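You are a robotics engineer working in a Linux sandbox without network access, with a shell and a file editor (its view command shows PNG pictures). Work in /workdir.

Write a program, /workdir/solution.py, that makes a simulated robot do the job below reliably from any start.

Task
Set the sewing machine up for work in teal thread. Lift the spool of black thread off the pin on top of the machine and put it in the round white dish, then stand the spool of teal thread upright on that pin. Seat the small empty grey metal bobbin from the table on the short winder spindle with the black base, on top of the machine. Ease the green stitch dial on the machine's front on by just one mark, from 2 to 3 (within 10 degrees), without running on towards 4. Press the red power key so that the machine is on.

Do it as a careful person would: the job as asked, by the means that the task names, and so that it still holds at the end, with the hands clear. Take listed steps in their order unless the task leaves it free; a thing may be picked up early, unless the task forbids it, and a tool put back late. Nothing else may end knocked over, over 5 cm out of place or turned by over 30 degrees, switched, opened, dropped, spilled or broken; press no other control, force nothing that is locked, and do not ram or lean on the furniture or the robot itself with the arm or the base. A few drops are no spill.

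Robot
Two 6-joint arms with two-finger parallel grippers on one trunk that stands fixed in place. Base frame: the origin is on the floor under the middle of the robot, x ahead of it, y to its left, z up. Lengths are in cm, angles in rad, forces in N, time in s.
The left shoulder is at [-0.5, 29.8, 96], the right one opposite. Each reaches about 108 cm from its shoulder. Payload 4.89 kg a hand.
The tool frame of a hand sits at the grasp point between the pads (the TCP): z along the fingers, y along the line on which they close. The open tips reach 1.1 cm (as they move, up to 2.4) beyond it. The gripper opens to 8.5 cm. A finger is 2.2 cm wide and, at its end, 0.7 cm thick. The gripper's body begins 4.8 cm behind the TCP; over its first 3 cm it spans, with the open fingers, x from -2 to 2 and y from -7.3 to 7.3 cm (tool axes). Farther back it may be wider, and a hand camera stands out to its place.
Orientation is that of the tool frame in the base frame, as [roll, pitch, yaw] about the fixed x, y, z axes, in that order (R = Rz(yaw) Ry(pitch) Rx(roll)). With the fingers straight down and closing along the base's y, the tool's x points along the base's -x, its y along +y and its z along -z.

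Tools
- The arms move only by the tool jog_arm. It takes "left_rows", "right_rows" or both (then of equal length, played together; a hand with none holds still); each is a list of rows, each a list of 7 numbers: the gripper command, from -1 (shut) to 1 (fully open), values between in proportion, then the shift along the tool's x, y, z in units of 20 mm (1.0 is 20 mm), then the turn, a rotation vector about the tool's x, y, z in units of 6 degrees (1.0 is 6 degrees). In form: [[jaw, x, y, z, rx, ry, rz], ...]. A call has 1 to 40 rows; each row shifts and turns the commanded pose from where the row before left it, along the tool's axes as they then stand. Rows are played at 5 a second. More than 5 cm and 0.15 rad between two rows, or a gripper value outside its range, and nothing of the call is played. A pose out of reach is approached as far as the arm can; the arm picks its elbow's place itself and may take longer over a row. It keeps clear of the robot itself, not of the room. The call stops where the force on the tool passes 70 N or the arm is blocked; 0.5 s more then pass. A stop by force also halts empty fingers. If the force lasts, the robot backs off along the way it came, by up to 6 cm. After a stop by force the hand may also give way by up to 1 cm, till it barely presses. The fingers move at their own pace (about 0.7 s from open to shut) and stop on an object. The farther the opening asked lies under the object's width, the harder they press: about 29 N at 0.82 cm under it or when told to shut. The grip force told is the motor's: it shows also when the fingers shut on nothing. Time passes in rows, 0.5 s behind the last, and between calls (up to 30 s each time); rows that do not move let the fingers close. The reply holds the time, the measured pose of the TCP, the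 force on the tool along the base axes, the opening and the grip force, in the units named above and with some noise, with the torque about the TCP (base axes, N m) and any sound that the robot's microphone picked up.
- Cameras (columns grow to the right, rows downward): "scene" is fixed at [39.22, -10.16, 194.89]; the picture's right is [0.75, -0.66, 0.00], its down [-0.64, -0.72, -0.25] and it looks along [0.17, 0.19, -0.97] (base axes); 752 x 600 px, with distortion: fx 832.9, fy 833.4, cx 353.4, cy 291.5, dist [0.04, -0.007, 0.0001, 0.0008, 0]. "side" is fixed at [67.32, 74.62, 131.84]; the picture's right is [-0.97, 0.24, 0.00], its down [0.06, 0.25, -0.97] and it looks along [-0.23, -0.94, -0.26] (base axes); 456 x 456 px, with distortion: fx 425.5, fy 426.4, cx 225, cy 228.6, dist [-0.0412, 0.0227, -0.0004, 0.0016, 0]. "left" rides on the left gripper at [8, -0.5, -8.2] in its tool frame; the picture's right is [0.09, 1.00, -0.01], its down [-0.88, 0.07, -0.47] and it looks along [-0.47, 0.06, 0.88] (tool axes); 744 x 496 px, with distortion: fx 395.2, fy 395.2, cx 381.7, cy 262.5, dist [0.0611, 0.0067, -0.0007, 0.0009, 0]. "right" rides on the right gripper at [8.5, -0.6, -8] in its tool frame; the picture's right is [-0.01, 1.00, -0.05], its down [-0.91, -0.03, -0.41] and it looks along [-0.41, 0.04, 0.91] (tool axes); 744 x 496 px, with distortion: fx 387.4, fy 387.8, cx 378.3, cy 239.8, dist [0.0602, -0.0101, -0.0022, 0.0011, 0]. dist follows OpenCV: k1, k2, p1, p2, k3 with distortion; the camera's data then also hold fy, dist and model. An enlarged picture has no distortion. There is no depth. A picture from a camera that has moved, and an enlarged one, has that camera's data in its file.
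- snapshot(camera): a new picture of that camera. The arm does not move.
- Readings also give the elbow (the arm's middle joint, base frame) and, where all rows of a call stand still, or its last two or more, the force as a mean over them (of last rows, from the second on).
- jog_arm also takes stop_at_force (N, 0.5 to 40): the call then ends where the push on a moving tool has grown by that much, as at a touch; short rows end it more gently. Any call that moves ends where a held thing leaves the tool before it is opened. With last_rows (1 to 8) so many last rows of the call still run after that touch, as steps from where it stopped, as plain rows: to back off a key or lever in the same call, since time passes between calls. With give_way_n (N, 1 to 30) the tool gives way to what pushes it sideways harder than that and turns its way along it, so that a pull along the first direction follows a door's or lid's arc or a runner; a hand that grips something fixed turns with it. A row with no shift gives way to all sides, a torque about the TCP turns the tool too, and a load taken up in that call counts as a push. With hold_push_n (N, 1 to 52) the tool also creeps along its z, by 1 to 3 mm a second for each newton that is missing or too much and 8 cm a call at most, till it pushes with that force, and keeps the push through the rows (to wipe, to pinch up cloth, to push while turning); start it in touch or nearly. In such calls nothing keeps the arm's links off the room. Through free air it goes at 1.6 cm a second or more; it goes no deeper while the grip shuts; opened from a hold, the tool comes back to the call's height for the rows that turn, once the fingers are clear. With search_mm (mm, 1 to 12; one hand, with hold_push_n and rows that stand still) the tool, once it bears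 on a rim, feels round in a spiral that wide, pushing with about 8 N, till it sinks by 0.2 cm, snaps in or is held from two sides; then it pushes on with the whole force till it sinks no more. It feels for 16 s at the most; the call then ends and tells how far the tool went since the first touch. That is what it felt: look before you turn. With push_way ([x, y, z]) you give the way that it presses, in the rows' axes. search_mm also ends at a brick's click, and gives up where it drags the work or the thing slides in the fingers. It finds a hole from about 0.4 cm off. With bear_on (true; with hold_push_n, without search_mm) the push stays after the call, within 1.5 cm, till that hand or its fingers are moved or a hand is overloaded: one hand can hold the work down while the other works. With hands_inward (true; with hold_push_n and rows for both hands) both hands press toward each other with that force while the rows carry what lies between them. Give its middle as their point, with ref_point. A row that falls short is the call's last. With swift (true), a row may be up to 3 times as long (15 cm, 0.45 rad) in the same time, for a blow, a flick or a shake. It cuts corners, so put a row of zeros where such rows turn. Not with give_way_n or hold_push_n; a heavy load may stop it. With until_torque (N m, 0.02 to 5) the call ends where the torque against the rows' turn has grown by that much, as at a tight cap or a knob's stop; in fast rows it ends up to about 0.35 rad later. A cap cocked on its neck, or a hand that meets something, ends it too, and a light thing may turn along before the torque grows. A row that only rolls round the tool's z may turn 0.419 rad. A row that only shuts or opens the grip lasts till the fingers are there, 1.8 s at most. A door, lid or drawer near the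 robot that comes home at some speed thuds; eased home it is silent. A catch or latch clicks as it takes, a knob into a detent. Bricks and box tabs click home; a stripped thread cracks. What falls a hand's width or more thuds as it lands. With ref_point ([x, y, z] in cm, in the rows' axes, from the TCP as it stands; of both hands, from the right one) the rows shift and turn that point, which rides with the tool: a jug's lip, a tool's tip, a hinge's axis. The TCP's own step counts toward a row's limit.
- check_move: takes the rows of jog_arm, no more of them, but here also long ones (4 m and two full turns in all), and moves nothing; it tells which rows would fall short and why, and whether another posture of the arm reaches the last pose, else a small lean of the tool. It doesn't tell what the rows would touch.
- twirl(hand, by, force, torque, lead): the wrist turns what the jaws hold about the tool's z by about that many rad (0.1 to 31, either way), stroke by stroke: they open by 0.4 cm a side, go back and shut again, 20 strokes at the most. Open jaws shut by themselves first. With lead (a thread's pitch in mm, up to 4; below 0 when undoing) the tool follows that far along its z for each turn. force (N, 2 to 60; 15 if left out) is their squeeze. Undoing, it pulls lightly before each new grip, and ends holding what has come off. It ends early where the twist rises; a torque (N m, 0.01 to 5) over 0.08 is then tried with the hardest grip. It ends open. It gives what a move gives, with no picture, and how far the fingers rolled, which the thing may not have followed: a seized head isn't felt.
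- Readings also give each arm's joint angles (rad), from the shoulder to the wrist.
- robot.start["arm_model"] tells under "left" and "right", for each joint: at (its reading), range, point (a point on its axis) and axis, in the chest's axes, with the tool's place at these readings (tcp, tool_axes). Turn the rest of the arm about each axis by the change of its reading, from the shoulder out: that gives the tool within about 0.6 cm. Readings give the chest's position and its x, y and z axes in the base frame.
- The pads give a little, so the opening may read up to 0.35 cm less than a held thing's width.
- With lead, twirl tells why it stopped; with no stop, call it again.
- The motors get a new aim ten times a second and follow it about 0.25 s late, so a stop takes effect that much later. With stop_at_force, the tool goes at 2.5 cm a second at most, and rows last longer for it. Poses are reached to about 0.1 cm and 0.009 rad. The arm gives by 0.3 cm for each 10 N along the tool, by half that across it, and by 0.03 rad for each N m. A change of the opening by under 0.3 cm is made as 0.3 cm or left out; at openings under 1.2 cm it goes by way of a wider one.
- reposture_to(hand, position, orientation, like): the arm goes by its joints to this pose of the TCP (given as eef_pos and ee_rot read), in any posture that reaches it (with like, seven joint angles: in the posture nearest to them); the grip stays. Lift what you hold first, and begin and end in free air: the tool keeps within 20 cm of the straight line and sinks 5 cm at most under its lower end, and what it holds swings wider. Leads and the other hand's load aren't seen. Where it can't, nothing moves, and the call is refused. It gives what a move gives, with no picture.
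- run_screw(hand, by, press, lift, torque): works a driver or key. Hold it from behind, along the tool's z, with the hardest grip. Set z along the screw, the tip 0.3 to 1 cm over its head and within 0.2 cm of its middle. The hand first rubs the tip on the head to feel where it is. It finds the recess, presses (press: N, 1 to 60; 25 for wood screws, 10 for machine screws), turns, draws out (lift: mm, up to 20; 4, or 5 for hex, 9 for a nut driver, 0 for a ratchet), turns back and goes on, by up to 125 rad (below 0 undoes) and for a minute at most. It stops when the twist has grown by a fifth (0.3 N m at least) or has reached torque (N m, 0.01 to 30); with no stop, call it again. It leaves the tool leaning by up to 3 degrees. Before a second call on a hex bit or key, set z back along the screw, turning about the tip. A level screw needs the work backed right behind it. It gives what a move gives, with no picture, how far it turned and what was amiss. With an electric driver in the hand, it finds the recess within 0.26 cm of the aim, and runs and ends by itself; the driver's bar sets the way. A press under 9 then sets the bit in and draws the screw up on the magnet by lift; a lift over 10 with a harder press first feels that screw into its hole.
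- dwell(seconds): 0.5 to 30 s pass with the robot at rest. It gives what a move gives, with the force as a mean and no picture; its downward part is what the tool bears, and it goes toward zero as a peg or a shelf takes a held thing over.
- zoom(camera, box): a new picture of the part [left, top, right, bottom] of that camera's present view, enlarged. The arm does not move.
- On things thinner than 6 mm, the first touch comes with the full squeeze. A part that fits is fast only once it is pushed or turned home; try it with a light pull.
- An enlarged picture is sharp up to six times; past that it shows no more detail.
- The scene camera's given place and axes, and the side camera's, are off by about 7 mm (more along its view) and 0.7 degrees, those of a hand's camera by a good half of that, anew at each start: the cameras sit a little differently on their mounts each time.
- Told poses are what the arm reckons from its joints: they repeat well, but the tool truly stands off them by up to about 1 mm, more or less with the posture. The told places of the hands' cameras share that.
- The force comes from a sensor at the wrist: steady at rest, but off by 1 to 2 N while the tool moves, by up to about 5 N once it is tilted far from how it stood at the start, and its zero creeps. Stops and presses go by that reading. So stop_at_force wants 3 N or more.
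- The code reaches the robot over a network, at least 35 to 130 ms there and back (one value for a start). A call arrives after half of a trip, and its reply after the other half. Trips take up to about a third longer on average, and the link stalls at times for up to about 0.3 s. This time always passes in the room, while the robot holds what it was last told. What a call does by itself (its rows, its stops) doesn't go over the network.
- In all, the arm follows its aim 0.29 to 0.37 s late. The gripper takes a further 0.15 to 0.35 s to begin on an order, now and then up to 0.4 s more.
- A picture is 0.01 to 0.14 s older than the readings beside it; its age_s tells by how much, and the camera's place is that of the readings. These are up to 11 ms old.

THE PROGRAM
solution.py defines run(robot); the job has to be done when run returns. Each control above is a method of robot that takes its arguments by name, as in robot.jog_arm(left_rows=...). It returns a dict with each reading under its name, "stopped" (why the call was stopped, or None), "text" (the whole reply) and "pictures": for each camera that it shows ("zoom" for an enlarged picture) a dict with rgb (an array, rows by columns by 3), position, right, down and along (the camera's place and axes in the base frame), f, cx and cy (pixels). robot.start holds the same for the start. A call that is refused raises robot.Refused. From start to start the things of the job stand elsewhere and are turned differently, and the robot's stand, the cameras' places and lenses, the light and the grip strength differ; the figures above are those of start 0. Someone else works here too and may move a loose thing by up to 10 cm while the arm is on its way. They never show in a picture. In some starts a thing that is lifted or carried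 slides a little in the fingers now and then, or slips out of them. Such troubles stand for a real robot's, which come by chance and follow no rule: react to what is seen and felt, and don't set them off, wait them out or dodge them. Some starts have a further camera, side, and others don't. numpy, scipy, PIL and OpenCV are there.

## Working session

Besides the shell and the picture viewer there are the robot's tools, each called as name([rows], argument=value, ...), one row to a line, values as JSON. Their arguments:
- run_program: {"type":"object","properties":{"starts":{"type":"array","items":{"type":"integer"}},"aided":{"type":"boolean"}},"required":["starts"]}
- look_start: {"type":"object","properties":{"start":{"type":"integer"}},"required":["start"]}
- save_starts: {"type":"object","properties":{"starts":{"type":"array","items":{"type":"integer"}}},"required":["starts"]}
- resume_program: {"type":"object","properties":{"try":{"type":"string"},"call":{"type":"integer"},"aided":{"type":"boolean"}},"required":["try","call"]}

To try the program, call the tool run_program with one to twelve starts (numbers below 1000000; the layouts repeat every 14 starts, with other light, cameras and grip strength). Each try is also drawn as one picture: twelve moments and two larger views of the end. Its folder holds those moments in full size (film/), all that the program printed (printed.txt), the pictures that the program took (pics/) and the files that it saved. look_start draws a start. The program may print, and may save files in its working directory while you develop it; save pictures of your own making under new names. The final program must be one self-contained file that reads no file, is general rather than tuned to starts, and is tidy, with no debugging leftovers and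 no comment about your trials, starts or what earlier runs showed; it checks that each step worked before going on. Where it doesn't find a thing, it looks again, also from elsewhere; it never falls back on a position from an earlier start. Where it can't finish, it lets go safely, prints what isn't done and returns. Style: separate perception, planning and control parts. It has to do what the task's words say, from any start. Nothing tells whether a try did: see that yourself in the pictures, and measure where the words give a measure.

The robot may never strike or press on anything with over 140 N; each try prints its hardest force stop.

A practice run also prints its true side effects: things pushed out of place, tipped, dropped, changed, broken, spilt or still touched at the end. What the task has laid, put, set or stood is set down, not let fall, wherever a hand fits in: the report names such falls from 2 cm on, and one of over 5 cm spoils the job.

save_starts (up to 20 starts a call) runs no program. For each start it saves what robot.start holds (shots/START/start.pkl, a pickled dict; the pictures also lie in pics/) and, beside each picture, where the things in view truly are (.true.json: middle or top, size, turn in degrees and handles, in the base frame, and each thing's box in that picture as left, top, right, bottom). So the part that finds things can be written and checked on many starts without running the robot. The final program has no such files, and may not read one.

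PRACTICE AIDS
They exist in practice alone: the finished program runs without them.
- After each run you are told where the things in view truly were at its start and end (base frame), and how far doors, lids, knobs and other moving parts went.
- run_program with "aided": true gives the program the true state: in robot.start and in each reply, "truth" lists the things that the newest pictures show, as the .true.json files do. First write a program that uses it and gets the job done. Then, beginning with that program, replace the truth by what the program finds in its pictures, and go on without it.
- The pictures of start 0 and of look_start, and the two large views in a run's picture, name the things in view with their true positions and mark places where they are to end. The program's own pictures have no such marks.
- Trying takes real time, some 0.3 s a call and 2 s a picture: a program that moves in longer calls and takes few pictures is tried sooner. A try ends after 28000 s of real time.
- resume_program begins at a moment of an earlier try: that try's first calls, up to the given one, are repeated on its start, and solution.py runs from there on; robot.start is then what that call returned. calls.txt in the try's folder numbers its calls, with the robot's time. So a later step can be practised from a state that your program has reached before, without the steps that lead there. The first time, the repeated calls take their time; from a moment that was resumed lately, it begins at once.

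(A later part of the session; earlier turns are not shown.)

View /workdir/runs/010_start11/fits0.jpg

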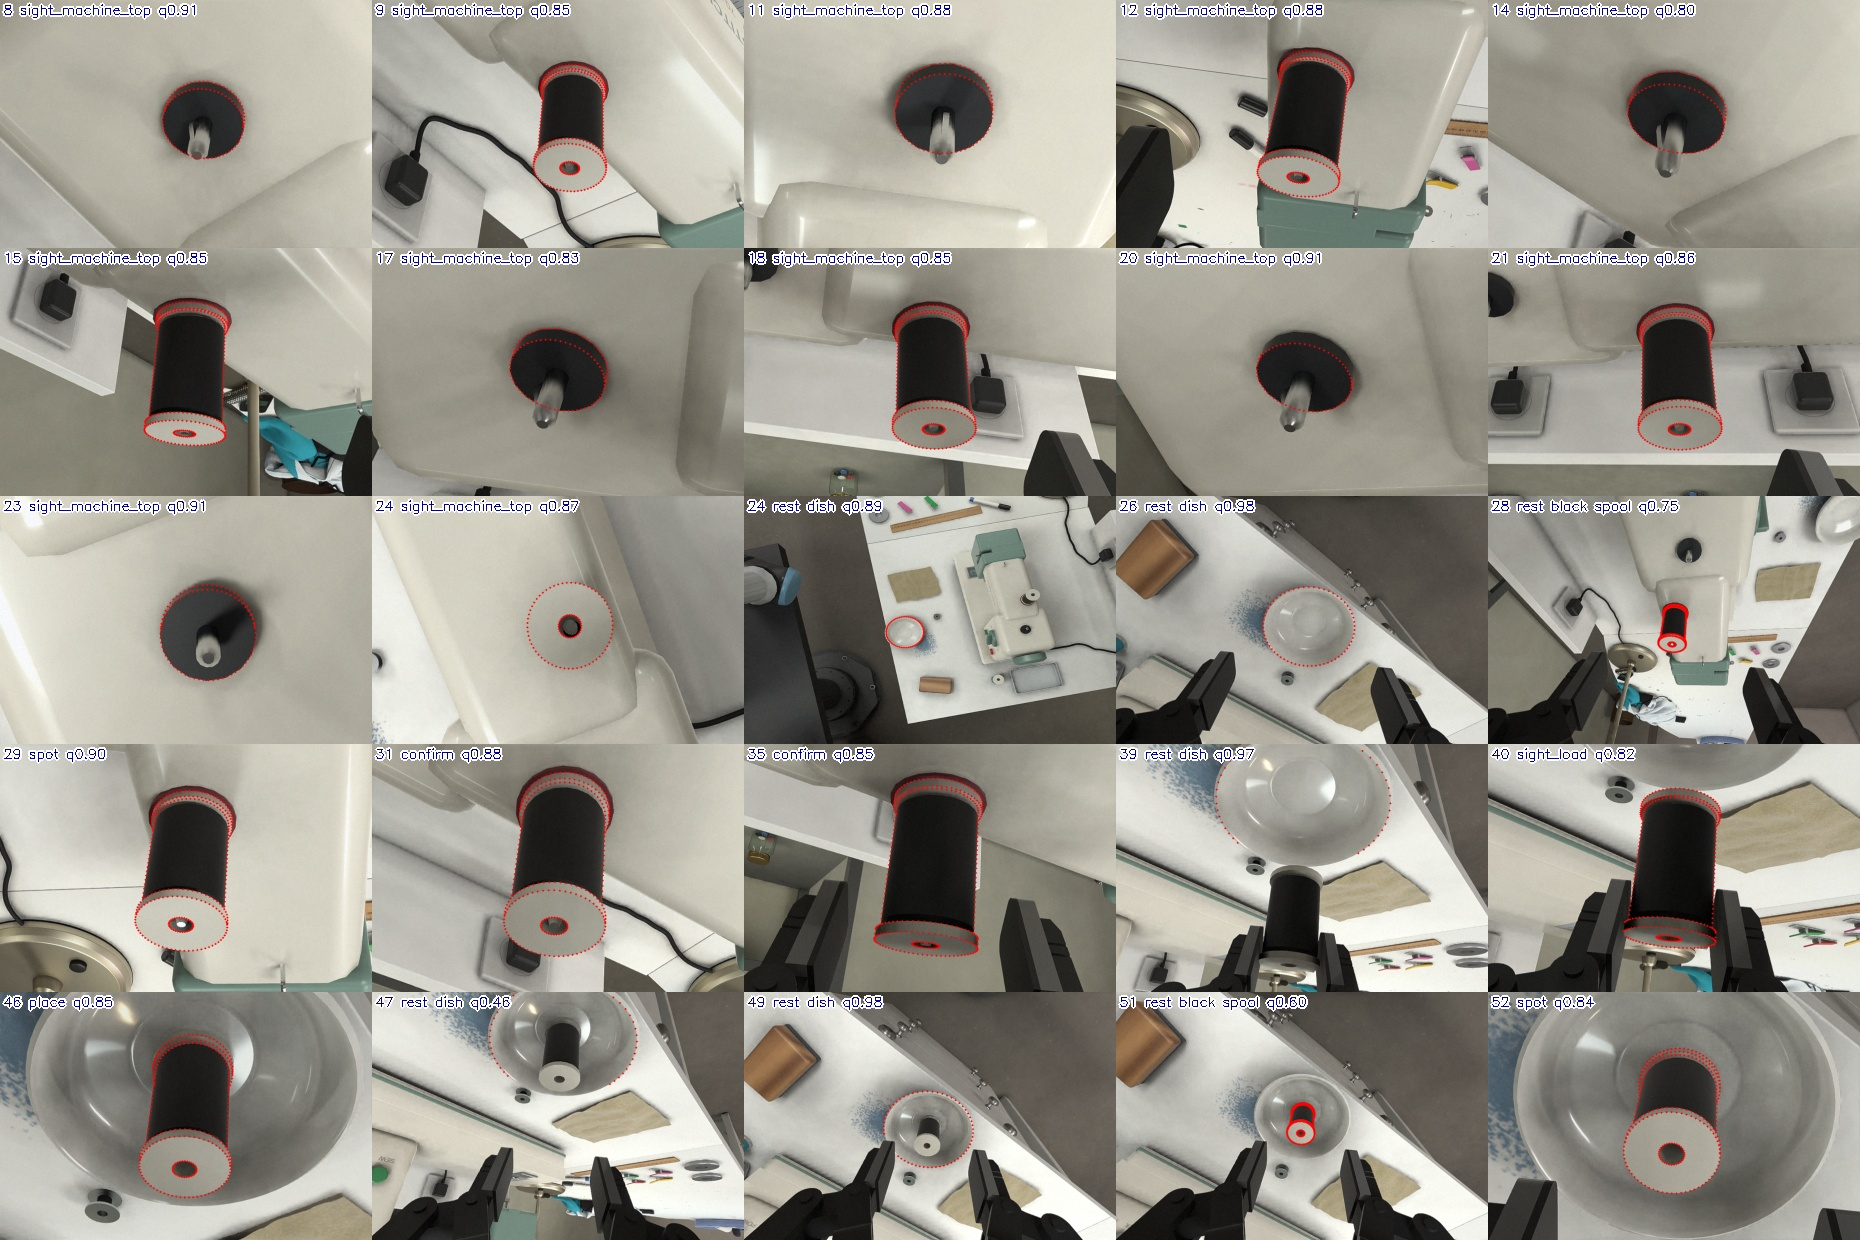

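run_program(starts=[101,102,103,104,105,106,107,108,109,110,111,112])

```text
start 101: the program ran to its end; ended at 227 s after 139 calls; force stops 0; side effects: none; picture: runs/011_start101/film.png
truly, at the start (base frame, cm): spool of thread middle [73.2, 5.2, 109.8], turned -91.0 degrees; sorting dish top [46.2, -2.1, 80.4], turned -52.0 degrees; spool of thread middle [55.0, -19.6, 82.2], turned 19.0 degrees; spool pin top [73.2, 5.2, 107.3], turned -91.0 degrees; empty bobbin middle [52.0, 11.3, 80.2], turned 161.0 degrees; bobbin winder spindle top [70.5, -2.7, 107.1], turned -91.0 degrees; stitch length dial middle [63.5, -2.8, 100.4], turned to -30.0 degrees (shut -90.0, open 90.0); sewing machine power key middle [63.8, -5.9, 91.8], slid to -0.0 (shut 0.0, open 0.3); take-up lever middle [67.0, 21.0, 105.2], slid to 0.01 (shut 0.0, open 5.0); bobbin winder middle [70.5, -2.7, 107.1], slid to 0.0 (shut 0.0, open 1.2); handwheel middle [70.7, -10.4, 101.1], turned to -0.0 degrees (shut 0.0, open 360.0)
truly, at the end (base frame, cm): spool of thread middle [46.0, -2.1, 82.9], turned -92.0 degrees; sorting dish top [46.2, -2.1, 80.4], turned -52.0 degrees; spool of thread middle [73.2, 5.4, 109.8], turned 42.0 degrees; spool pin top [73.2, 5.2, 107.3], turned -91.0 degrees; empty bobbin middle [70.5, -2.7, 107.7], turned 161.0 degrees; bobbin winder spindle top [70.5, -2.7, 107.1], turned -91.0 degrees; stitch length dial middle [63.5, -2.8, 100.4], turned to 29.9 degrees (shut -90.0, open 90.0); sewing machine power key middle [63.8, -5.9, 91.8], slid to -0.0 (shut 0.0, open 0.3); take-up lever middle [67.0, 21.0, 105.2], slid to 0.01 (shut 0.0, open 5.0)
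truly, parts that move: stitch length dial turns from -90 (shut) to 90 (open) degrees: -30 at the start, -30 to 29.9 on the way, 29.9 at the end; sewing machine power key slides from 0 (shut) to 3 (open) mm: -0 at the start, -0 to 2.4 on the way, -0 at the end; take-up lever slides from 0 (shut) to 50 (open) mm: 0.1 at the start, 0.1 to 0.1 on the way, 0.1 at the end; bobbin winder slides from 0 (shut) to 12 (open) mm: 0 at the start, 0 to 0.1 on the way, 0 at the end; handwheel turns from 0 (shut) to 360 (open) degrees: -0 at the start, -0 to -0 on the way, 0 at the end; reverse key slides from 0 (shut) to 3 (open) mm: -0 at the start, -0 to -0 on the way, -0 at the end; sew key slides from 0 (shut) to 3 (open) mm: -0 at the start, -0 to -0 on the way, -0 at the end; needle bar slides from 0 (shut) to 24 (open) mm: 0.2 at the start, 0.2 to 0.2 on the way, 0.2 at the end
The machine is set up and on.
calls 139 time 226.5 cpu 26

start 102: the program ran to its end; ended at 236 s after 138 calls; force stops 0; side effects: none; picture: runs/011_start102/film.png
truly, at the start (base frame, cm): spool of thread middle [71.8, 4.7, 109.3], turned -97.0 degrees; sorting dish top [49.5, -1.2, 79.9], turned -111.0 degrees; spool of thread middle [79.9, -5.0, 81.7], turned 121.0 degrees; spool pin top [71.8, 4.7, 106.8], turned -97.0 degrees; empty bobbin middle [41.4, 14.1, 79.8], turned 119.0 degrees; bobbin winder spindle top [68.3, -2.9, 106.7], turned -97.0 degrees; stitch length dial middle [61.4, -2.3, 100.0], turned to -30.0 degrees (shut -90.0, open 90.0); sewing machine power key middle [61.3, -5.4, 91.4], slid to -0.0 (shut 0.0, open 0.3); take-up lever middle [67.2, 21.1, 104.8], slid to 0.01 (shut 0.0, open 5.0); bobbin winder middle [68.3, -2.9, 106.7],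 slid to 0.0 (shut 0.0, open 1.2); handwheel middle [67.7, -10.6, 100.7], turned to -0.0 degrees (shut 0.0, open 360.0)
truly, at the end (base frame, cm): spool of thread middle [49.5, -1.2, 82.4], turned -92.0 degrees; sorting dish top [49.5, -1.2, 79.9], turned -111.0 degrees; spool of thread middle [71.7, 4.7, 109.3], turned 20.0 degrees; spool pin top [71.8, 4.7, 106.8], turned -97.0 degrees; empty bobbin middle [68.3, -2.9, 107.2], turned 100.0 degrees; bobbin winder spindle top [68.3, -2.9, 106.7], turned -97.0 degrees; stitch length dial middle [61.4, -2.3, 100.0], turned to 29.9 degrees (shut -90.0, open 90.0); sewing machine power key middle [61.3, -5.4, 91.4], slid to -0.0 (shut 0.0, open 0.3); take-up lever middle [67.2, 21.1, 104.8], slid to 0.01 (shut 0.0, open 5.0)
truly, parts that move: stitch length dial turns from -90 (shut) to 90 (open) degrees: -30 at the start, -30 to 30 on the way, 29.9 at the end; sewing machine power key slides from 0 (shut) to 3 (open) mm: -0 at the start, -0 to 2 on the way, -0 at the end; take-up lever slides from 0 (shut) to 50 (open) mm: 0.1 at the start, 0.1 to 0.1 on the way, 0.1 at the end; bobbin winder slides from 0 (shut) to 12 (open) mm: 0 at the start, 0 to 0 on the way, 0 at the end; handwheel turns from 0 (shut) to 360 (open) degrees: -0 at the start, -0 to -0 on the way, 0 at the end; reverse key slides from 0 (shut) to 3 (open) mm: -0 at the start, -0 to -0 on the way, -0 at the end; sew key slides from 0 (shut) to 3 (open) mm: -0 at the start, -0 to -0 on the way, -0 at the end; spring catch of the winder spindle slides from 0 (shut) to 2 (open) mm: 0 at the start, 0 to 0 on the way, 0 at the end
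The machine is set up and on.
calls 138 time 235.5 cpu 24

start 103: the program ran to its end; ended at 228 s after 136 calls; force stops 0; side effects: none; picture: runs/011_start103/film.png
truly, at the start (base frame, cm): spool of thread middle [75.6, 9.4, 109.8], turned -91.0 degrees; sorting dish top [46.4, 1.7, 80.4], turned 132.0 degrees; spool of thread middle [67.8, -16.7, 82.2], turned 73.0 degrees; spool pin top [75.6, 9.4, 107.3], turned -91.0 degrees; empty bobbin middle [43.9, 16.4, 80.3], turned -137.0 degrees; bobbin winder spindle top [72.9, 1.4, 107.1], turned -91.0 degrees; stitch length dial middle [66.0, 1.4, 100.5], turned to -30.0 degrees (shut -90.0, open 90.0); sewing machine power key middle [66.2, -1.7, 91.9], slid to -0.0 (shut 0.0, open 0.3); take-up lever middle [69.4, 25.2, 105.3], slid to 0.01 (shut 0.0, open 5.0); bobbin winder middle [72.9, 1.4, 107.1], slid to 0.0 (shut 0.0, open 1.2)
truly, at the end (base frame, cm): spool of thread middle [46.3, 1.7, 82.9], turned -87.0 degrees; sorting dish top [46.4, 1.7, 80.4], turned 132.0 degrees; spool of thread middle [75.6, 9.4, 109.8], turned 98.0 degrees; spool pin top [75.6, 9.4, 107.3], turned -91.0 degrees; empty bobbin middle [72.9, 1.4, 107.7], turned -164.0 degrees; bobbin winder spindle top [72.9, 1.4, 107.1], turned -91.0 degrees; stitch length dial middle [66.0, 1.4, 100.5], turned to 30.0 degrees (shut -90.0, open 90.0); sewing machine power key middle [66.2, -1.7, 91.9], slid to -0.0 (shut 0.0, open 0.3); take-up lever middle [69.4, 25.2, 105.3], slid to 0.01 (shut 0.0, open 5.0)
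truly, parts that move: stitch length dial turns from -90 (shut) to 90 (open) degrees: -30 at the start, -30.7 to 30 on the way, 30 at the end; sewing machine power key slides from 0 (shut) to 3 (open) mm: -0 at the start, -0 to 2.5 on the way, -0 at the end; take-up lever slides from 0 (shut) to 50 (open) mm: 0.1 at the start, 0.1 to 0.1 on the way, 0.1 at the end; bobbin winder slides from 0 (shut) to 12 (open) mm: 0 at the start, 0 to 0 on the way, 0 at the end; handwheel turns from 0 (shut) to 360 (open) degrees: -0 at the start, -0 to -0 on the way, -0 at the end; reverse key slides from 0 (shut) to 3 (open) mm: -0 at the start, -0 to -0 on the way, -0 at the end; sew key slides from 0 (shut) to 3 (open) mm: -0 at the start, -0 to -0 on the way, -0 at the end; presser foot lever turns from 0 (shut) to 50 (open) degrees: -0 at the start, -0 to -0 on the way, -0 at the end
The machine is set up and on.
calls 136 time 228.1 cpu 23

start 104: the program ran to its end; ended at 233 s after 135 calls; force stops 0; side effects: none; picture: runs/011_start104/film.png
truly, at the start (base frame, cm): spool of thread middle [71.1, 10.3, 110.0], turned -89.0 degrees; sorting dish top [43.8, 4.6, 80.6], turned -64.0 degrees; spool of thread middle [57.1, -1.3, 82.4], turned 166.0 degrees; spool pin top [71.1, 10.3, 107.5], turned -89.0 degrees; empty bobbin middle [38.5, -7.2, 80.5], turned -18.0 degrees; bobbin winder spindle top [68.7, 2.2, 107.3], turned -89.0 degrees; stitch length dial middle [61.7, 1.9, 100.7], turned to -30.0 degrees (shut -90.0, open 90.0); sewing machine power key middle [62.1, -1.2, 92.1], slid to -0.0 (shut 0.0, open 0.3); bobbin winder middle [68.7, 2.2, 107.3], slid to 0.0 (shut 0.0, open 1.2); handwheel middle [69.1, -5.5, 101.4], turned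 to -0.0 degrees (shut 0.0, open 360.0)
truly, at the end (base frame, cm): spool of thread middle [43.9, 4.6, 83.1], turned -79.0 degrees; sorting dish top [43.8, 4.6, 80.6], turned -64.0 degrees; spool of thread middle [71.0, 10.3, 110.0], turned -174.0 degrees; spool pin top [71.1, 10.3, 107.5], turned -89.0 degrees; empty bobbin middle [68.7, 2.2, 107.9], turned -26.0 degrees; bobbin winder spindle top [68.7, 2.2, 107.3], turned -89.0 degrees; stitch length dial middle [61.7, 1.9, 100.7], turned to 30.4 degrees (shut -90.0, open 90.0); sewing machine power key middle [62.1, -1.2, 92.1], slid to -0.0 (shut 0.0, open 0.3); take-up lever middle [64.3, 25.8, 105.5], slid to 0.01 (shut 0.0, open 5.0)
truly, parts that move: stitch length dial turns from -90 (shut) to 90 (open) degrees: -30 at the start, -30.7 to 30.4 on the way, 30.4 at the end; sewing machine power key slides from 0 (shut) to 3 (open) mm: -0 at the start, -0 to 2.3 on the way, -0 at the end; bobbin winder slides from 0 (shut) to 12 (open) mm: 0 at the start, 0 to 0 on the way, 0 at the end; handwheel turns from 0 (shut) to 360 (open) degrees: -0 at the start, -0 to -0 on the way, 0 at the end; take-up lever slides from 0 (shut) to 50 (open) mm: 0.1 at the start, 0.1 to 0.1 on the way, 0.1 at the end; reverse key slides from 0 (shut) to 3 (open) mm: -0 at the start, -0 to -0 on the way, -0 at the end; sew key slides from 0 (shut) to 3 (open) mm: -0 at the start, -0 to -0 on the way, -0 at the end; needle bar slides from 0 (shut) to 24 (open) mm: 0.2 at the start, 0.2 to 0.2 on the way, 0.2 at the end
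The machine is set up and on.
calls 135 time 233.4 cpu 22

start 105: the program ran to its end; ended at 250 s after 152 calls; force stops 0; side effects: none; picture: runs/011_start105/film.png
truly, at the start (base frame, cm): spool of thread middle [61.3, 3.7, 110.2], turned -91.0 degrees; sorting dish top [35.5, -0.8, 80.8], turned 72.0 degrees; spool of thread middle [45.5, -5.4, 82.6], turned 137.0 degrees; spool pin top [61.3, 3.7, 107.7], turned -91.0 degrees; empty bobbin middle [27.9, 6.3, 80.7], turned 16.0 degrees; bobbin winder spindle top [58.7, -4.2, 107.5], turned -91.0 degrees; stitch length dial middle [51.7, -4.3, 100.9], turned to -30.0 degrees (shut -90.0, open 90.0); sewing machine power key middle [52.0, -7.4, 92.3], slid to -0.0 (shut 0.0, open 0.3); take-up lever middle [55.0, 19.5, 105.7], slid to 0.01 (shut 0.0, open 5.0); bobbin winder middle [58.7, -4.2, 107.5], slid to 0.0 (shut 0.0, open 1.2); handwheel middle [58.9, -11.9, 101.6], turned to -0.0 degrees (shut 0.0, open 360.0); reverse key middle [52.1, -4.2, 92.3], slid to -0.0 (shut 0.0, open 0.3); sew key middle [52.1, -1.2, 92.3], slid to -0.0 (shut 0.0, open 0.3); sewing machine middle [58.8, 8.8, 96.4], turned -91.0 degrees
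truly, at the end (base frame, cm): spool of thread middle [35.8, -0.5, 83.3], turned -80.0 degrees; sorting dish top [35.5, -0.8, 80.8], turned 72.0 degrees; spool of thread middle [61.3, 3.7, 110.2], turned 143.0 degrees; spool pin top [61.3, 3.7, 107.7], turned -91.0 degrees; empty bobbin middle [58.7, -4.3, 108.1], turned 135.0 degrees; bobbin winder spindle top [58.7, -4.2, 107.5], turned -91.0 degrees; stitch length dial middle [51.7, -4.3, 100.9], turned to 29.5 degrees (shut -90.0, open 90.0); sewing machine power key middle [52.0, -7.4, 92.3], slid to -0.0 (shut 0.0, open 0.3); take-up lever middle [55.0, 19.5, 105.7], slid to 0.01 (shut 0.0, open 5.0)
truly, parts that move: stitch length dial turns from -90 (shut) to 90 (open) degrees: -30 at the start, -31.1 to 29.6 on the way, 29.5 at the end; sewing machine power key slides from 0 (shut) to 3 (open) mm: -0 at the start, -0 to 2.2 on the way, -0 at the end; take-up lever slides from 0 (shut) to 50 (open) mm: 0.1 at the start, 0.1 to 0.1 on the way, 0.1 at the end; bobbin winder slides from 0 (shut) to 12 (open) mm: 0 at the start, 0 to 0.2 on the way, 0.2 at the end; handwheel turns from 0 (shut) to 360 (open) degrees: -0 at the start, -0 to -0 on the way, 0 at the end; reverse key slides from 0 (shut) to 3 (open) mm: -0 at the start, -0 to -0 on the way, -0 at the end; sew key slides from 0 (shut) to 3 (open) mm: -0 at the start, -0 to -0 on the way, -0 at the end; spring catch of the winder spindle slides from 0 (shut) to 2 (open) mm: 0 at the start, 0 to 1.1 on the way, 1 at the end
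Trying again: the black spool does not show where it was put.
Trying again: the bobbin is no longer where it was.
The machine is set up and on.
calls 152 time 250.2 cpu 29

start 106: the program ran to its end; ended at 228 s after 137 calls; force stops 0; side effects: none; picture: runs/011_start106/film.png
truly, at the start (base frame, cm): spool of thread middle [70.2, 19.0, 110.7], turned -83.0 degrees; sorting dish top [40.6, 6.4, 81.3], turned 64.0 degrees; spool of thread middle [51.7, -5.0, 83.1], turned -176.0 degrees; spool pin top [70.2, 19.0, 108.2], turned -83.0 degrees; empty bobbin middle [49.5, 18.0, 81.2], turned -105.0 degrees; bobbin winder spindle top [68.7, 10.7, 108.0], turned -83.0 degrees; stitch length dial middle [61.8, 9.7, 101.4], turned to -30.0 degrees (shut -90.0, open 90.0); sewing machine power key middle [62.5, 6.7, 92.8], slid to -0.0 (shut 0.0, open 0.3); bobbin winder middle [68.7, 10.7, 108.0], slid to 0.0 (shut 0.0, open 1.2); take-up lever middle [61.8, 33.8, 106.2], slid to 0.01 (shut 0.0, open 5.0); handwheel middle [69.9, 3.1, 102.1], turned to -0.0 degrees (shut 0.0, open 360.0)
truly, at the end (base frame, cm): spool of thread middle [40.6, 6.3, 83.8], turned -82.0 degrees; sorting dish top [40.6, 6.4, 81.3], turned 64.0 degrees; spool of thread middle [70.2, 19.1, 110.7], turned -158.0 degrees; spool pin top [70.2, 19.0, 108.2], turned -83.0 degrees; empty bobbin middle [68.7, 10.7, 108.6], turned -84.0 degrees; bobbin winder spindle top [68.7, 10.7, 108.0], turned -83.0 degrees; stitch length dial middle [61.8, 9.7, 101.4], turned to 29.9 degrees (shut -90.0, open 90.0); sewing machine power key middle [62.5, 6.7, 92.8], slid to -0.0 (shut 0.0, open 0.3); take-up lever middle [61.8, 33.8, 106.2], slid to 0.01 (shut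 0.0, open 5.0)
truly, parts that move: stitch length dial turns from -90 (shut) to 90 (open) degrees: -30 at the start, -30.4 to 29.9 on the way, 29.9 at the end; sewing machine power key slides from 0 (shut) to 3 (open) mm: -0 at the start, -0 to 2.1 on the way, -0 at the end; bobbin winder slides from 0 (shut) to 12 (open) mm: 0 at the start, 0 to 0 on the way, 0 at the end; take-up lever slides from 0 (shut) to 50 (open) mm: 0.1 at the start, 0.1 to 0.1 on the way, 0.1 at the end; handwheel turns from 0 (shut) to 360 (open) degrees: -0 at the start, -0 to -0 on the way, -0 at the end; reverse key slides from 0 (shut) to 3 (open) mm: -0 at the start, -0 to -0 on the way, -0 at the end; sew key slides from 0 (shut) to 3 (open) mm: -0 at the start, -0 to -0 on the way, -0 at the end; presser foot lever turns from 0 (shut) to 50 (open) degrees: -0 at the start, -0 to -0 on the way, -0 at the end
The machine is set up and on.
calls 137 time 228.2 cpu 24

start 107: the program ran to its end; ended at 224 s after 136 calls; force stops 0; side effects: none; picture: runs/011_start107/film.png
truly, at the start (base frame, cm): spool of thread middle [78.0, 7.1, 111.1], turned -92.0 degrees; sorting dish top [56.1, 1.6, 81.7], turned -60.0 degrees; spool of thread middle [63.4, -13.2, 83.5], turned 170.0 degrees; spool pin top [78.0, 7.1, 108.6], turned -92.0 degrees; empty bobbin middle [47.1, 14.0, 81.6], turned -119.0 degrees; bobbin winder spindle top [75.3, -0.8, 108.4], turned -92.0 degrees; stitch length dial middle [68.3, -0.7, 101.8], turned to -30.0 degrees (shut -90.0, open 90.0); sewing machine power key middle [68.5, -3.9, 93.2], slid to -0.0 (shut 0.0, open 0.3); take-up lever middle [72.0, 23.0, 106.6], slid to 0.01 (shut 0.0, open 5.0)
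truly, at the end (base frame, cm): spool of thread middle [56.1, 1.6, 84.2], turned -93.0 degrees; sorting dish top [56.1, 1.6, 81.7], turned -60.0 degrees; spool of thread middle [77.9, 7.2, 111.1], turned -168.0 degrees; spool pin top [78.0, 7.1, 108.6], turned -92.0 degrees; empty bobbin middle [75.2, -0.8, 109.0], turned -137.0 degrees; bobbin winder spindle top [75.3, -0.8, 108.4], turned -92.0 degrees; stitch length dial middle [68.3, -0.7, 101.8], turned to 29.8 degrees (shut -90.0, open 90.0); sewing machine power key middle [68.5, -3.9, 93.2], slid to -0.0 (shut 0.0, open 0.3)
truly, parts that move: stitch length dial turns from -90 (shut) to 90 (open) degrees: -30 at the start, -30 to 29.8 on the way, 29.8 at the end; sewing machine power key slides from 0 (shut) to 3 (open) mm: -0 at the start, -0 to 2.5 on the way, -0 at the end; take-up lever slides from 0 (shut) to 50 (open) mm: 0.1 at the start, 0.1 to 0.1 on the way, 0.1 at the end; bobbin winder slides from 0 (shut) to 12 (open) mm: 0 at the start, 0 to 0.2 on the way, 0.2 at the end; handwheel turns from 0 (shut) to 360 (open) degrees: -0 at the start, -0 to -0 on the way, 0 at the end; reverse key slides from 0 (shut) to 3 (open) mm: -0 at the start, -0 to -0 on the way, -0 at the end; sew key slides from 0 (shut) to 3 (open) mm: -0 at the start, -0 to -0 on the way, -0 at the end; presser foot lever turns from 0 (shut) to 50 (open) degrees: -0 at the start, -0 to -0 on the way, -0 at the end
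The machine is set up and on.
calls 136 time 224.2 cpu 24

start 108: the program ran to its end; ended at 254 s after 147 calls; force stops 0; side effects: none; picture: runs/011_start108/film.png
truly, at the start (base frame, cm): spool of thread middle [72.8, 11.2, 110.0], turned -91.0 degrees; sorting dish top [43.0, 12.7, 80.6], turned -178.0 degrees; spool of thread middle [46.8, 0.2, 82.4], turned 45.0 degrees; spool pin top [72.8, 11.2, 107.5], turned -91.0 degrees; empty bobbin middle [54.0, 16.5, 80.4], turned -156.0 degrees; bobbin winder spindle top [70.2, 3.2, 107.3], turned -91.0 degrees; stitch length dial middle [63.2, 3.1, 100.7], turned to -30.0 degrees (shut -90.0, open 90.0); sewing machine power key middle [63.5, 0.0, 92.1], slid to -0.0 (shut 0.0, open 0.3); bobbin winder middle [70.2, 3.2, 107.3], slid to 0.0 (shut 0.0, open 1.2); take-up lever middle [66.4, 26.9, 105.5], slid to 0.01 (shut 0.0, open 5.0); handwheel middle [70.4, -4.5, 101.4], turned to -0.0 degrees (shut 0.0, open 360.0)
truly, at the end (base frame, cm): spool of thread middle [43.1, 12.7, 83.1], turned -78.0 degrees; sorting dish top [43.0, 12.7, 80.6], turned -178.0 degrees; spool of thread middle [72.8, 11.2, 110.0], turned 35.0 degrees; spool pin top [72.8, 11.2, 107.5], turned -91.0 degrees; empty bobbin middle [70.2, 3.1, 107.9], turned -112.0 degrees; bobbin winder spindle top [70.2, 3.2, 107.3], turned -91.0 degrees; stitch length dial middle [63.2, 3.1, 100.7], turned to 30.0 degrees (shut -90.0, open 90.0); sewing machine power key middle [63.6, 0.0, 92.1], slid to -0.0 (shut 0.0, open 0.3); take-up lever middle [66.4, 26.9, 105.5], slid to 0.01 (shut 0.0, open 5.0)
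truly, parts that move: stitch length dial turns from -90 (shut) to 90 (open) degrees: -30 at the start, -30.6 to 30 on the way, 30 at the end; sewing machine power key slides from 0 (shut) to 3 (open) mm: -0 at the start, -0 to 2.3 on the way, -0 at the end; bobbin winder slides from 0 (shut) to 12 (open) mm: 0 at the start, 0 to 0.3 on the way, 0.3 at the end; take-up lever slides from 0 (shut) to 50 (open) mm: 0.1 at the start, 0.1 to 0.1 on the way, 0.1 at the end; handwheel turns from 0 (shut) to 360 (open) degrees: -0 at the start, -0 to -0 on the way, 0 at the end; reverse key slides from 0 (shut) to 3 (open) mm: -0 at the start, -0 to -0 on the way, -0 at the end; sew key slides from 0 (shut) to 3 (open) mm: -0 at the start, -0 to -0 on the way, -0 at the end; spring catch of the winder spindle slides from 0 (shut) to 2 (open) mm: 0 at the start, 0 to 1 on the way, 1 at the end
Trying again: the bobbin is no longer where it was.
The machine is set up and on.
calls 147 time 254.0 cpu 26

start 109: the program ran to its end; ended at 230 s after 147 calls; force stops 0; side effects: none; picture: runs/011_start109/film.png
truly, at the start (base frame, cm): spool of thread middle [77.3, 8.9, 109.3], turned -93.0 degrees; sorting dish top [46.5, 11.6, 79.8], turned 165.0 degrees; spool of thread middle [67.9, -10.8, 81.6], turned 100.0 degrees; spool pin top [77.3, 8.9, 106.7], turned -93.0 degrees; empty bobbin middle [57.3, 15.0, 79.7], turned 45.0 degrees; bobbin winder spindle top [74.3, 1.0, 106.6], turned -93.0 degrees; stitch length dial middle [67.4, 1.2, 99.9], turned to -30.0 degrees (shut -90.0, open 90.0); sewing machine power key middle [67.5, -1.9, 91.3], slid to -0.0 (shut 0.0, open 0.3); take-up lever middle [71.7, 24.9, 104.7], slid to 0.01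 (shut 0.0, open 5.0); bobbin winder middle [74.3, 1.0, 106.6], slid to 0.0 (shut 0.0, open 1.2)
truly, at the end (base frame, cm): spool of thread middle [46.4, 11.6, 82.3], turned -83.0 degrees; sorting dish top [46.5, 11.6, 79.8], turned 165.0 degrees; spool of thread middle [77.3, 9.0, 109.3], turned 108.0 degrees; spool pin top [77.3, 8.9, 106.7], turned -93.0 degrees; empty bobbin middle [74.3, 1.0, 107.2], turned 34.0 degrees; bobbin winder spindle top [74.3, 1.0, 106.6], turned -93.0 degrees; stitch length dial middle [67.4, 1.2, 99.9], turned to 29.8 degrees (shut -90.0, open 90.0); sewing machine power key middle [67.5, -1.9, 91.3], slid to -0.0 (shut 0.0, open 0.3)
truly, parts that move: stitch length dial turns from -90 (shut) to 90 (open) degrees: -30 at the start, -30 to 29.8 on the way, 29.8 at the end; sewing machine power key slides from 0 (shut) to 3 (open) mm: -0 at the start, -0 to 2.7 on the way, -0 at the end; take-up lever slides from 0 (shut) to 50 (open) mm: 0.1 at the start, 0.1 to 0.1 on the way, 0.1 at the end; bobbin winder slides from 0 (shut) to 12 (open) mm: 0 at the start, 0 to 0 on the way, 0 at the end; handwheel turns from 0 (shut) to 360 (open) degrees: -0 at the start, -0 to -0 on the way, -0 at the end; reverse key slides from 0 (shut) to 3 (open) mm: -0 at the start, -0 to -0 on the way, -0 at the end; sew key slides from 0 (shut) to 3 (open) mm: -0 at the start, -0 to -0 on the way, -0 at the end; spring catch of the winder spindle slides from 0 (shut) to 2 (open) mm: 0 at the start, 0 to 0 on the way, 0 at the end
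Trying again: the teal spool is no longer where it was.
The machine is set up and on.
calls 147 time 229.8 cpu 24

start 110: the program ran to its end; ended at 249 s after 149 calls; force stops 0; side effects: none; picture: runs/011_start110/film.png
truly, at the start (base frame, cm): spool of thread middle [72.4, 4.0, 110.2], turned -90.0 degrees; sorting dish top [49.4, -4.4, 80.8], turned 124.0 degrees; spool of thread middle [50.7, -16.0, 82.6], turned -84.0 degrees; spool pin top [72.4, 4.0, 107.7], turned -90.0 degrees; empty bobbin middle [38.7, -4.9, 80.7], turned 161.0 degrees; bobbin winder spindle top [69.9, -4.0, 107.5], turned -90.0 degrees; stitch length dial middle [62.9, -4.1, 100.9], turned to -30.0 degrees (shut -90.0, open 90.0); sewing machine power key middle [63.2, -7.2, 92.3], slid to -0.0 (shut 0.0, open 0.3); take-up lever middle [66.1, 19.7, 105.7], slid to 0.01 (shut 0.0, open 5.0); bobbin winder middle [69.9, -4.0, 107.5], slid to 0.0 (shut 0.0, open 1.2)
truly, at the end (base frame, cm): spool of thread middle [49.5, -4.4, 83.3], turned -98.0 degrees; sorting dish top [49.4, -4.4, 80.8], turned 124.0 degrees; spool of thread middle [72.5, 4.0, 110.2], turned -19.0 degrees; spool pin top [72.4, 4.0, 107.7], turned -90.0 degrees; empty bobbin middle [69.9, -4.0, 108.1], turned 178.0 degrees; bobbin winder spindle top [69.9, -4.0, 107.5], turned -90.0 degrees; stitch length dial middle [62.9, -4.1, 100.9], turned to 30.3 degrees (shut -90.0, open 90.0); sewing machine power key middle [63.2, -7.2, 92.3], slid to -0.0 (shut 0.0, open 0.3)
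truly, parts that move: stitch length dial turns from -90 (shut) to 90 (open) degrees: -30 at the start, -30.7 to 30.3 on the way, 30.3 at the end; sewing machine power key slides from 0 (shut) to 3 (open) mm: -0 at the start, -0 to 2.3 on the way, -0 at the end; take-up lever slides from 0 (shut) to 50 (open) mm: 0.1 at the start, 0.1 to 0.1 on the way, 0.1 at the end; bobbin winder slides from 0 (shut) to 12 (open) mm: 0 at the start, 0 to 0 on the way, 0 at the end; handwheel turns from 0 (shut) to 360 (open) degrees: -0 at the start, -0 to -0 on the way, 0 at the end; reverse key slides from 0 (shut) to 3 (open) mm: -0 at the start, -0 to -0 on the way, -0 at the end; sew key slides from 0 (shut) to 3 (open) mm: -0 at the start, -0 to -0 on the way, -0 at the end; presser foot lever turns from 0 (shut) to 50 (open) degrees: -0 at the start, -0 to -0 on the way, -0 at the end
Trying again: the teal spool is no longer where it was.
The machine is set up and on.
calls 149 time 248.5 cpu 28

start 111: the program ran to its end; ended at 223 s after 136 calls; force stops 0; side effects: none; picture: runs/011_start111/film.png
truly, at the start (base frame, cm): spool of thread middle [72.4, 7.6, 109.6], turned -95.0 degrees; sorting dish top [47.5, -0.9, 80.2], turned -17.0 degrees; spool of thread middle [55.3, -14.0, 82.0], turned 100.0 degrees; spool pin top [72.4, 7.6, 107.1], turned -95.0 degrees; empty bobbin middle [40.1, 14.2, 80.1], turned -136.0 degrees; bobbin winder spindle top [69.3, -0.2, 107.0], turned -95.0 degrees; stitch length dial middle [62.3, 0.2, 100.3], turned to -30.0 degrees (shut -90.0, open 90.0); sewing machine power key middle [62.4, -3.0, 91.7], slid to -0.0 (shut 0.0, open 0.3); take-up lever middle [67.2, 23.7, 105.1], slid to 0.01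 (shut 0.0, open 5.0); bobbin winder middle [69.3, -0.2, 107.0], slid to 0.0 (shut 0.0, open 1.2); handwheel middle [69.0, -7.9, 101.0], turned to -0.0 degrees (shut 0.0, open 360.0)
truly, at the end (base frame, cm): spool of thread middle [47.4, -1.0, 82.7], turned -93.0 degrees; sorting dish top [47.5, -0.9, 80.2], turned -17.0 degrees; spool of thread middle [72.4, 7.6, 109.6], turned 108.0 degrees; spool pin top [72.4, 7.6, 107.1], turned -95.0 degrees; empty bobbin middle [69.3, -0.3, 107.5], turned -159.0 degrees; bobbin winder spindle top [69.3, -0.3, 107.0], turned -95.0 degrees; stitch length dial middle [62.3, 0.2, 100.3], turned to 30.4 degrees (shut -90.0, open 90.0); sewing machine power key middle [62.4, -3.0, 91.7], slid to -0.0 (shut 0.0, open 0.3); take-up lever middle [67.2, 23.7, 105.1], slid to 0.01 (shut 0.0, open 5.0)
truly, parts that move: stitch length dial turns from -90 (shut) to 90 (open) degrees: -30 at the start, -30 to 30.4 on the way, 30.4 at the end; sewing machine power key slides from 0 (shut) to 3 (open) mm: -0 at the start, -0 to 2.5 on the way, -0 at the end; take-up lever slides from 0 (shut) to 50 (open) mm: 0.1 at the start, 0.1 to 0.1 on the way, 0.1 at the end; bobbin winder slides from 0 (shut) to 12 (open) mm: 0 at the start, 0 to 0.5 on the way, 0.5 at the end; handwheel turns from 0 (shut) to 360 (open) degrees: -0 at the start, -0 to -0 on the way, -0 at the end; reverse key slides from 0 (shut) to 3 (open) mm: -0 at the start, -0 to -0 on the way, -0 at the end; sew key slides from 0 (shut) to 3 (open) mm: -0 at the start, -0 to -0 on the way, -0 at the end; spring catch of the winder spindle slides from 0 (shut) to 2 (open) mm: 0 at the start, 0 to 1 on the way, 0.9 at the end
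The machine is set up and on.
calls 136 time 223.4 cpu 25

start 112: the program ran to its end; ended at 219 s after 137 calls; force stops 0; side effects: none; picture: runs/011_start112/film.png
truly, at the start (base frame, cm): spool of thread middle [71.3, 3.1, 109.9], turned -94.0 degrees; sorting dish top [46.5, 1.1, 80.5], turned 172.0 degrees; spool of thread middle [49.3, -18.1, 82.3], turned 20.0 degrees; spool pin top [71.3, 3.1, 107.4], turned -94.0 degrees; empty bobbin middle [54.3, 9.1, 80.3], turned -126.0 degrees; bobbin winder spindle top [68.2, -4.7, 107.2], turned -94.0 degrees; stitch length dial middle [61.2, -4.4, 100.6], turned to -30.0 degrees (shut -90.0, open 90.0); sewing machine power key middle [61.3, -7.5, 92.0], slid to -0.0 (shut 0.0, open 0.3); take-up lever middle [66.0, 19.2, 105.4], slid to 0.01 (shut 0.0, open 5.0); bobbin winder middle [68.2, -4.7, 107.2], slid to 0.0 (shut 0.0, open 1.2); handwheel middle [67.9, -12.4, 101.3], turned to -0.0 degrees (shut 0.0, open 360.0)
truly, at the end (base frame, cm): spool of thread middle [46.6, 1.1, 83.0], turned -100.0 degrees; sorting dish top [46.5, 1.1, 80.5], turned 172.0 degrees; spool of thread middle [71.2, 3.0, 109.9], turned 22.0 degrees; spool pin top [71.3, 3.1, 107.4], turned -94.0 degrees; empty bobbin middle [68.2, -4.7, 107.8], turned -124.0 degrees; bobbin winder spindle top [68.2, -4.7, 107.2], turned -94.0 degrees; stitch length dial middle [61.2, -4.4, 100.6], turned to 29.9 degrees (shut -90.0, open 90.0); sewing machine power key middle [61.3, -7.5, 92.0], slid to -0.0 (shut 0.0, open 0.3); take-up lever middle [66.0, 19.2, 105.4], slid to 0.01 (shut 0.0, open 5.0)
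truly, parts that move: stitch length dial turns from -90 (shut) to 90 (open) degrees: -30 at the start, -30.6 to 29.9 on the way, 29.9 at the end; sewing machine power key slides from 0 (shut) to 3 (open) mm: -0 at the start, -0 to 2.6 on the way, -0 at the end; take-up lever slides from 0 (shut) to 50 (open) mm: 0.1 at the start, 0.1 to 0.1 on the way, 0.1 at the end; bobbin winder slides from 0 (shut) to 12 (open) mm: 0 at the start, 0 to 0.2 on the way, 0.1 at the end; handwheel turns from 0 (shut) to 360 (open) degrees: -0 at the start, -0 to -0 on the way, 0 at the end; reverse key slides from 0 (shut) to 3 (open) mm: -0 at the start, -0 to -0 on the way, -0 at the end; sew key slides from 0 (shut) to 3 (open) mm: -0 at the start, -0 to -0 on the way, -0 at the end; spring catch of the winder spindle slides from 0 (shut) to 2 (open) mm: 0 at the start, 0 to 0 on the way, 0 at the end
The machine is set up and on.
calls 137 time 219.4 cpu 22
```

```bash
cd /workdir && for s in 102 105 111 112; do echo "=== $s"; awk '/sight_load r1.0/{f=1} f{print} /locate place r1.0/{f=0}' runs/011_start$s/log.txt | sed 's/az[-0-9]* tilt[0-9]* //; s/nudge move [0-9]*//; s/stopped in row.*//' | cut -c1-150; done
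```

```text
=== 102
[95]   locate sight_load r1.025 q 0.79 [ 68.3   -2.85 114.78] d [-0.01  0.04  0.05] lean 0.28
[96] thread_onto move 5   [ 68.15  -3.08 111.62] err [0.03 0.06 0.02] F [-1.   0.4  0.5] w 2.05
[97] thread_onto move 2   [ 68.14  -3.17 111.32] err [ 0.02 -0.03  0.07] F [-0.6  1.   1. ] w 2.05
[98]    [ 68.14  -3.16 111.21] err [ 0.    0.01 -0.01] F [-0.7  0.9  0.9] w 2.05
[99]    [ 68.15  -3.15 111.12] err [0.01 0.01 0.01] F [-0.4  0.5  0.4] w 2.05
[100]    [ 68.15  -3.16 110.99] err [ 0.   -0.01 -0.03] F [-1.   0.9  0.9] w 2.05
[101]    [ 68.1   -3.11 110.86] err [-0.05  0.05 -0.03] F [-1.6  1.2  1.1] w 2.05
[102]    [ 68.11  -3.16 110.76] err [ 0.02 -0.05  0.  ] F [-0.9  0.6  0.4] w 2.05
[103]    [ 68.11  -3.13 110.66] err [ 0.    0.03 -0.  ] F [-0.8  0.4  0.6] w 2.05
[104]    [ 68.1   -3.14 110.53] err [-0.01 -0.01 -0.03] F [-0.6  0.3  0.6] w 2.05
[105]    [ 68.12  -3.12 110.44] err [0.02 0.02 0.01] F [-1.1  0.9  1.2] w 2.05
[106]    [ 68.12  -3.14 110.36] err [ 0.   -0.02  0.02] F [-1.3  0.6  1.1] w 2.05
[107]    [ 68.12  -3.15 110.27] err [ 0.   -0.01  0.01] F [-1.4  0.5  1.2] w 2.05
[108]    [ 68.09  -3.15 110.16] err [-0.03  0.   -0.01] F [-1.3  0.7  1. ] w 2.05
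[109]    [ 68.09  -3.15 110.05] err [ 0.    0.   -0.01] F [-0.9  0.8  1.5] w 2.05
[110] thread_onto feel 1 {'stop_at_force': 10.0}  [ 68.08  -3.13 109.93] err [-0.01  0.02  0.03] F [-1.   1.1  1.3] w 2.05
[111]      * jog_arm {'stopped': '
[111] thread_onto feel 21 {'stop_at_force': 10.0} STOP [ 68.08  -3.13 109.42] err [0.   0.   1.52] F [-0.7  0.5  1.7] w 2.05
[112] release set_opening 2   [ 68.08  -3.13 109.42] err [0. 0. 0.] F [-1.2  0.3  0.4] w 3.61
[113] leaving_by move 6   [ 68.12  -3.13 116.87] err [ 0.    0.01 -0.03] F [-1.3  0.2 -0.3] w 3.61
[114]   locate place r1.025 q 0.90 [ 68.26  -3.01 107.24] d [-0.04 -0.04  0.03] lean 0.30
=== 105
[108]   locate sight_load r1.024 q 0.85 [ 58.75  -4.12 115.52] d [ 0.05  0.06 -0.09] lean 0.33
[109] thread_onto move 5   [ 58.37  -4.49 112.59] err [ 0.03  0.03 -0.01] F [0.4 0.1 1.1] w 2.00
[110] thread_onto move 2   [ 58.33  -4.55 112.29] err [-0.01 -0.03  0.04] F [0.1 0.6 1.3] w 2.00
[111]    [ 58.32  -4.55 112.14] err [-0.01  0.   -0.05] F [0.  0.6 1.2] w 2.00
[112]    [ 58.3   -4.54 112.08] err [-0.02  0.01  0.04] F [0.1 0.2 0.9] w 2.00
[113]    [ 58.3   -4.57 111.97] err [ 0.   -0.03 -0.01] F [0.1 0.2 1. ] w 2.00
[114]    [ 58.32  -4.56 111.88] err [0.02 0.01 0.01] F [0.4 0.1 1.1] w 2.00
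[115]    [ 58.33  -4.54 111.84] err [0.01 0.02 0.06] F [0.6 0.8 2.8] w 2.00
[116]    [ 58.33  -4.53 111.7 ] err [ 0.    0.01 -0.04] F [0.4 0.  1. ] w 2.00
[117]    [ 58.34  -4.53 111.58] err [ 0.01  0.   -0.02] F [0.4 0.2 0.9] w 2.00
[118]    [ 58.32  -4.53 111.46] err [-0.02  0.   -0.02] F [ 0.2 -0.1  0.9] w 2.00
[119]    [ 58.33  -4.53 111.4 ] err [0.01 0.   0.04] F [0.3 0.1 1.1] w 2.00
[120]    [ 58.34  -4.51 111.3 ] err [ 0.01  0.02 -0.  ] F [0.  0.1 1. ] w 2.00
[121]    [ 58.33  -4.52 111.21] err [-0.01 -0.01  0.01] F [ 0.1 -0.2  1.3] w 2.00
[122]    [ 58.33  -4.52 111.13] err [0.   0.   0.02] F [0.2 0.2 1.7] w 2.00
[123]    [ 58.34  -4.5  111.03] err [0.01 0.02 0.  ] F [0.4 0.5 1.5] w 2.00
[124] thread_onto feel 1 {'stop_at_force': 10.0}  [ 58.34  -4.53 110.91] err [ 0.   -0.03  0.01] F [-0.1  0.2  1.7] w 2.00
[125]      * jog_arm {'stopped': '
[125] thread_onto feel 21 {'stop_at_force': 10.0} STOP [ 58.3   -4.52 110.31] err [-0.04  0.01  1.41] F [0.8 0.3 1.9] w 2.00
[126] release set_opening 2   [ 58.3   -4.52 110.31] err [0. 0. 0.] F [0.6 0.1 1.2] w 3.60
[127] leaving_by move 7   [ 58.41  -4.52 117.89] err [ 0.07  0.   -0.01] F [ 0.   0.1 -0.3] w 3.60
[128]   locate place r1.024 q 0.86 [ 58.72  -4.29 108.09] d [ 0.01 -0.06  0.09] lean 0.40
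=== 111
[93]   locate sight_load r1.028 q 0.84 [ 69.26  -0.32 114.81] d [0.   0.02 0.01] lean 0.24
[94] thread_onto move 5   [ 69.03  -0.37 111.96] err [-0.02 -0.    0.07] F [-0.9  1.5  0.3] w 1.99
[95] thread_onto move 2   [ 69.04  -0.39 111.53] err [-0.01 -0.02 -0.01] F [-1.   1.  -0.7] w 1.99
[96]    [ 69.05  -0.4  111.43] err [ 0.01 -0.01  0.  ] F [-0.9  1.5 -0.9] w 1.99
[97]    [ 69.03  -0.42 111.32] err [-0.02 -0.02 -0.01] F [-1.3  1.7 -0.9] w 1.99
[98]    [ 69.04  -0.38 111.21] err [ 0.01  0.04 -0.01] F [-1.4  1.6 -0.7] w 1.99
[99]    [ 69.04  -0.38 111.11] err [ 0. -0.  0.] F [-1.   1.5 -0.7] w 1.99
[100]    [ 69.04  -0.39 111.02] err [ 0.   -0.01  0.01] F [-1.2  1.5 -0.8] w 1.99
[101]    [ 69.02  -0.39 110.91] err [-0.02  0.   -0.01] F [-1.1  1.1 -0.8] w 1.99
[102]    [ 69.04  -0.4  110.82] err [ 0.02 -0.01  0.01] F [-0.7  1.1 -0.9] w 1.99
[103]    [ 69.04  -0.38 110.7 ] err [ 0.    0.02 -0.02] F [-0.7  1.4 -0.9] w 1.99
[104]    [ 69.04  -0.39 110.6 ] err [ 0.   -0.01 -0.  ] F [-0.3  1.3 -0.6] w 1.99
[105]    [ 69.06  -0.42 110.5 ] err [ 0.02 -0.03  0.  ] F [-0.9  1.  -0.2] w 1.99
[106]    [ 69.04  -0.39 110.43] err [-0.02  0.03  0.03] F [-1.   1.3  0.1] w 1.99
[107]    [ 69.04  -0.39 110.29] err [ 0.    0.   -0.04] F [-0.5  1.5  0.7] w 1.99
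[108] thread_onto feel 1 {'stop_at_force': 10.0}  [ 69.06  -0.4  110.22] err [ 0.02 -0.01  0.03] F [-0.6  1.9  0.7] w 1.99
[109]      * jog_arm {'stopped': '
[109] thread_onto feel 21 {'stop_at_force': 10.0} STOP [ 69.02  -0.46 109.7 ] err [-0.04 -0.06  1.51] F [-0.9  1.8  0.9] w 1.99
[110] release set_opening 2   [ 69.03  -0.46 109.7 ] err [0.01 0.   0.  ] F [-1.6  2.6  0.1] w 3.60
[111] leaving_by move 6   [ 69.03  -0.38 117.13] err [-0.02 -0.01 -0.06] F [-1.   1.9 -0.9] w 3.60
[112]   locate place r1.028 q 0.83 [ 69.24  -0.34 107.5 ] d [-0.02 -0.02  0.04] lean 0.56
=== 112
[94]   locate sight_load r1.026 q 0.83 [ 68.29  -4.57 115.37] d [ 0.03 -0.   -0.02] lean 0.26
[95] thread_onto move 5   [ 68.09  -4.8  112.28] err [ 0.01 -0.03 -0.01] F [ 0.4 -0.8  0.7] w 2.03
[96] thread_onto move 2   [ 68.07  -4.84 111.94] err [-0.01 -0.07 -0.  ] F [ 0.  -0.2  0.3] w 2.03
[97]    [ 68.08  -4.84 111.87] err [0.01 0.   0.03] F [-0.3 -0.7  0.8] w 2.03
[98]    [ 68.07  -4.84 111.76] err [-0.01  0.   -0.01] F [ 0.3 -0.4  0.4] w 2.03
[99]    [ 68.09  -4.84 111.65] err [ 0.02  0.   -0.01] F [0.4 0.2 0.3] w 2.03
[100]    [ 68.08  -4.79 111.54] err [-0.01  0.05 -0.01] F [0.4 0.6 2.6] w 2.03
[101]    [ 68.09  -4.79 111.4 ] err [ 0.01 -0.   -0.04] F [0.5 0.  0.1] w 2.03
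[102]    [ 68.09  -4.79 111.35] err [0.   0.   0.05] F [-0.1 -0.6  0.5] w 2.03
[103]    [ 68.1   -4.76 111.25] err [0.01 0.03 0.  ] F [ 0.  -0.5  0.5] w 2.03
[104]    [ 68.1   -4.79 111.13] err [ 0.   -0.03 -0.02] F [-0.2 -0.7  1.1] w 2.03
[105]    [ 68.09  -4.78 111.04] err [-0.01  0.01  0.01] F [ 2.3 -0.2  1.1] w 2.03
[106]    [ 68.08  -4.76 110.95] err [-0.04  0.02  0.01] F [ 0.5 -0.4  0.8] w 2.03
[107]    [ 68.09  -4.76 110.88] err [0.01 0.   0.03] F [ 0.6 -1.   1. ] w 2.03
[108]    [ 68.09  -4.79 110.72] err [-0.   -0.03 -0.06] F [ 0.2 -0.6  0.8] w 2.03
[109] thread_onto feel 1 {'stop_at_force': 10.0}  [ 68.11  -4.8  110.63] err [ 0.02 -0.01  0.04] F [ 0.2 -0.2  1.3] w 2.03
[110]      * jog_arm {'stopped': '
[110] thread_onto feel 21 {'stop_at_force': 10.0} STOP [ 68.09  -4.78 110.06] err [-0.02  0.02  1.47] F [ 0.6 -0.3  2.4] w 2.03
[111] release set_opening 2   [ 68.09  -4.79 110.06] err [ 0.   -0.01  0.  ] F [ 0.5 -0.4  1. ] w 3.55
[112] leaving_by move 7   [ 68.06  -4.8  117.61] err [-0.02 -0.03  0.02] F [ 0.4 -0.4  0.5] w 3.55
[113]   locate place r1.026 q 0.83 [ 68.16  -4.74 107.82] d [-0.04 -0.    0.06] lean 0.10
```

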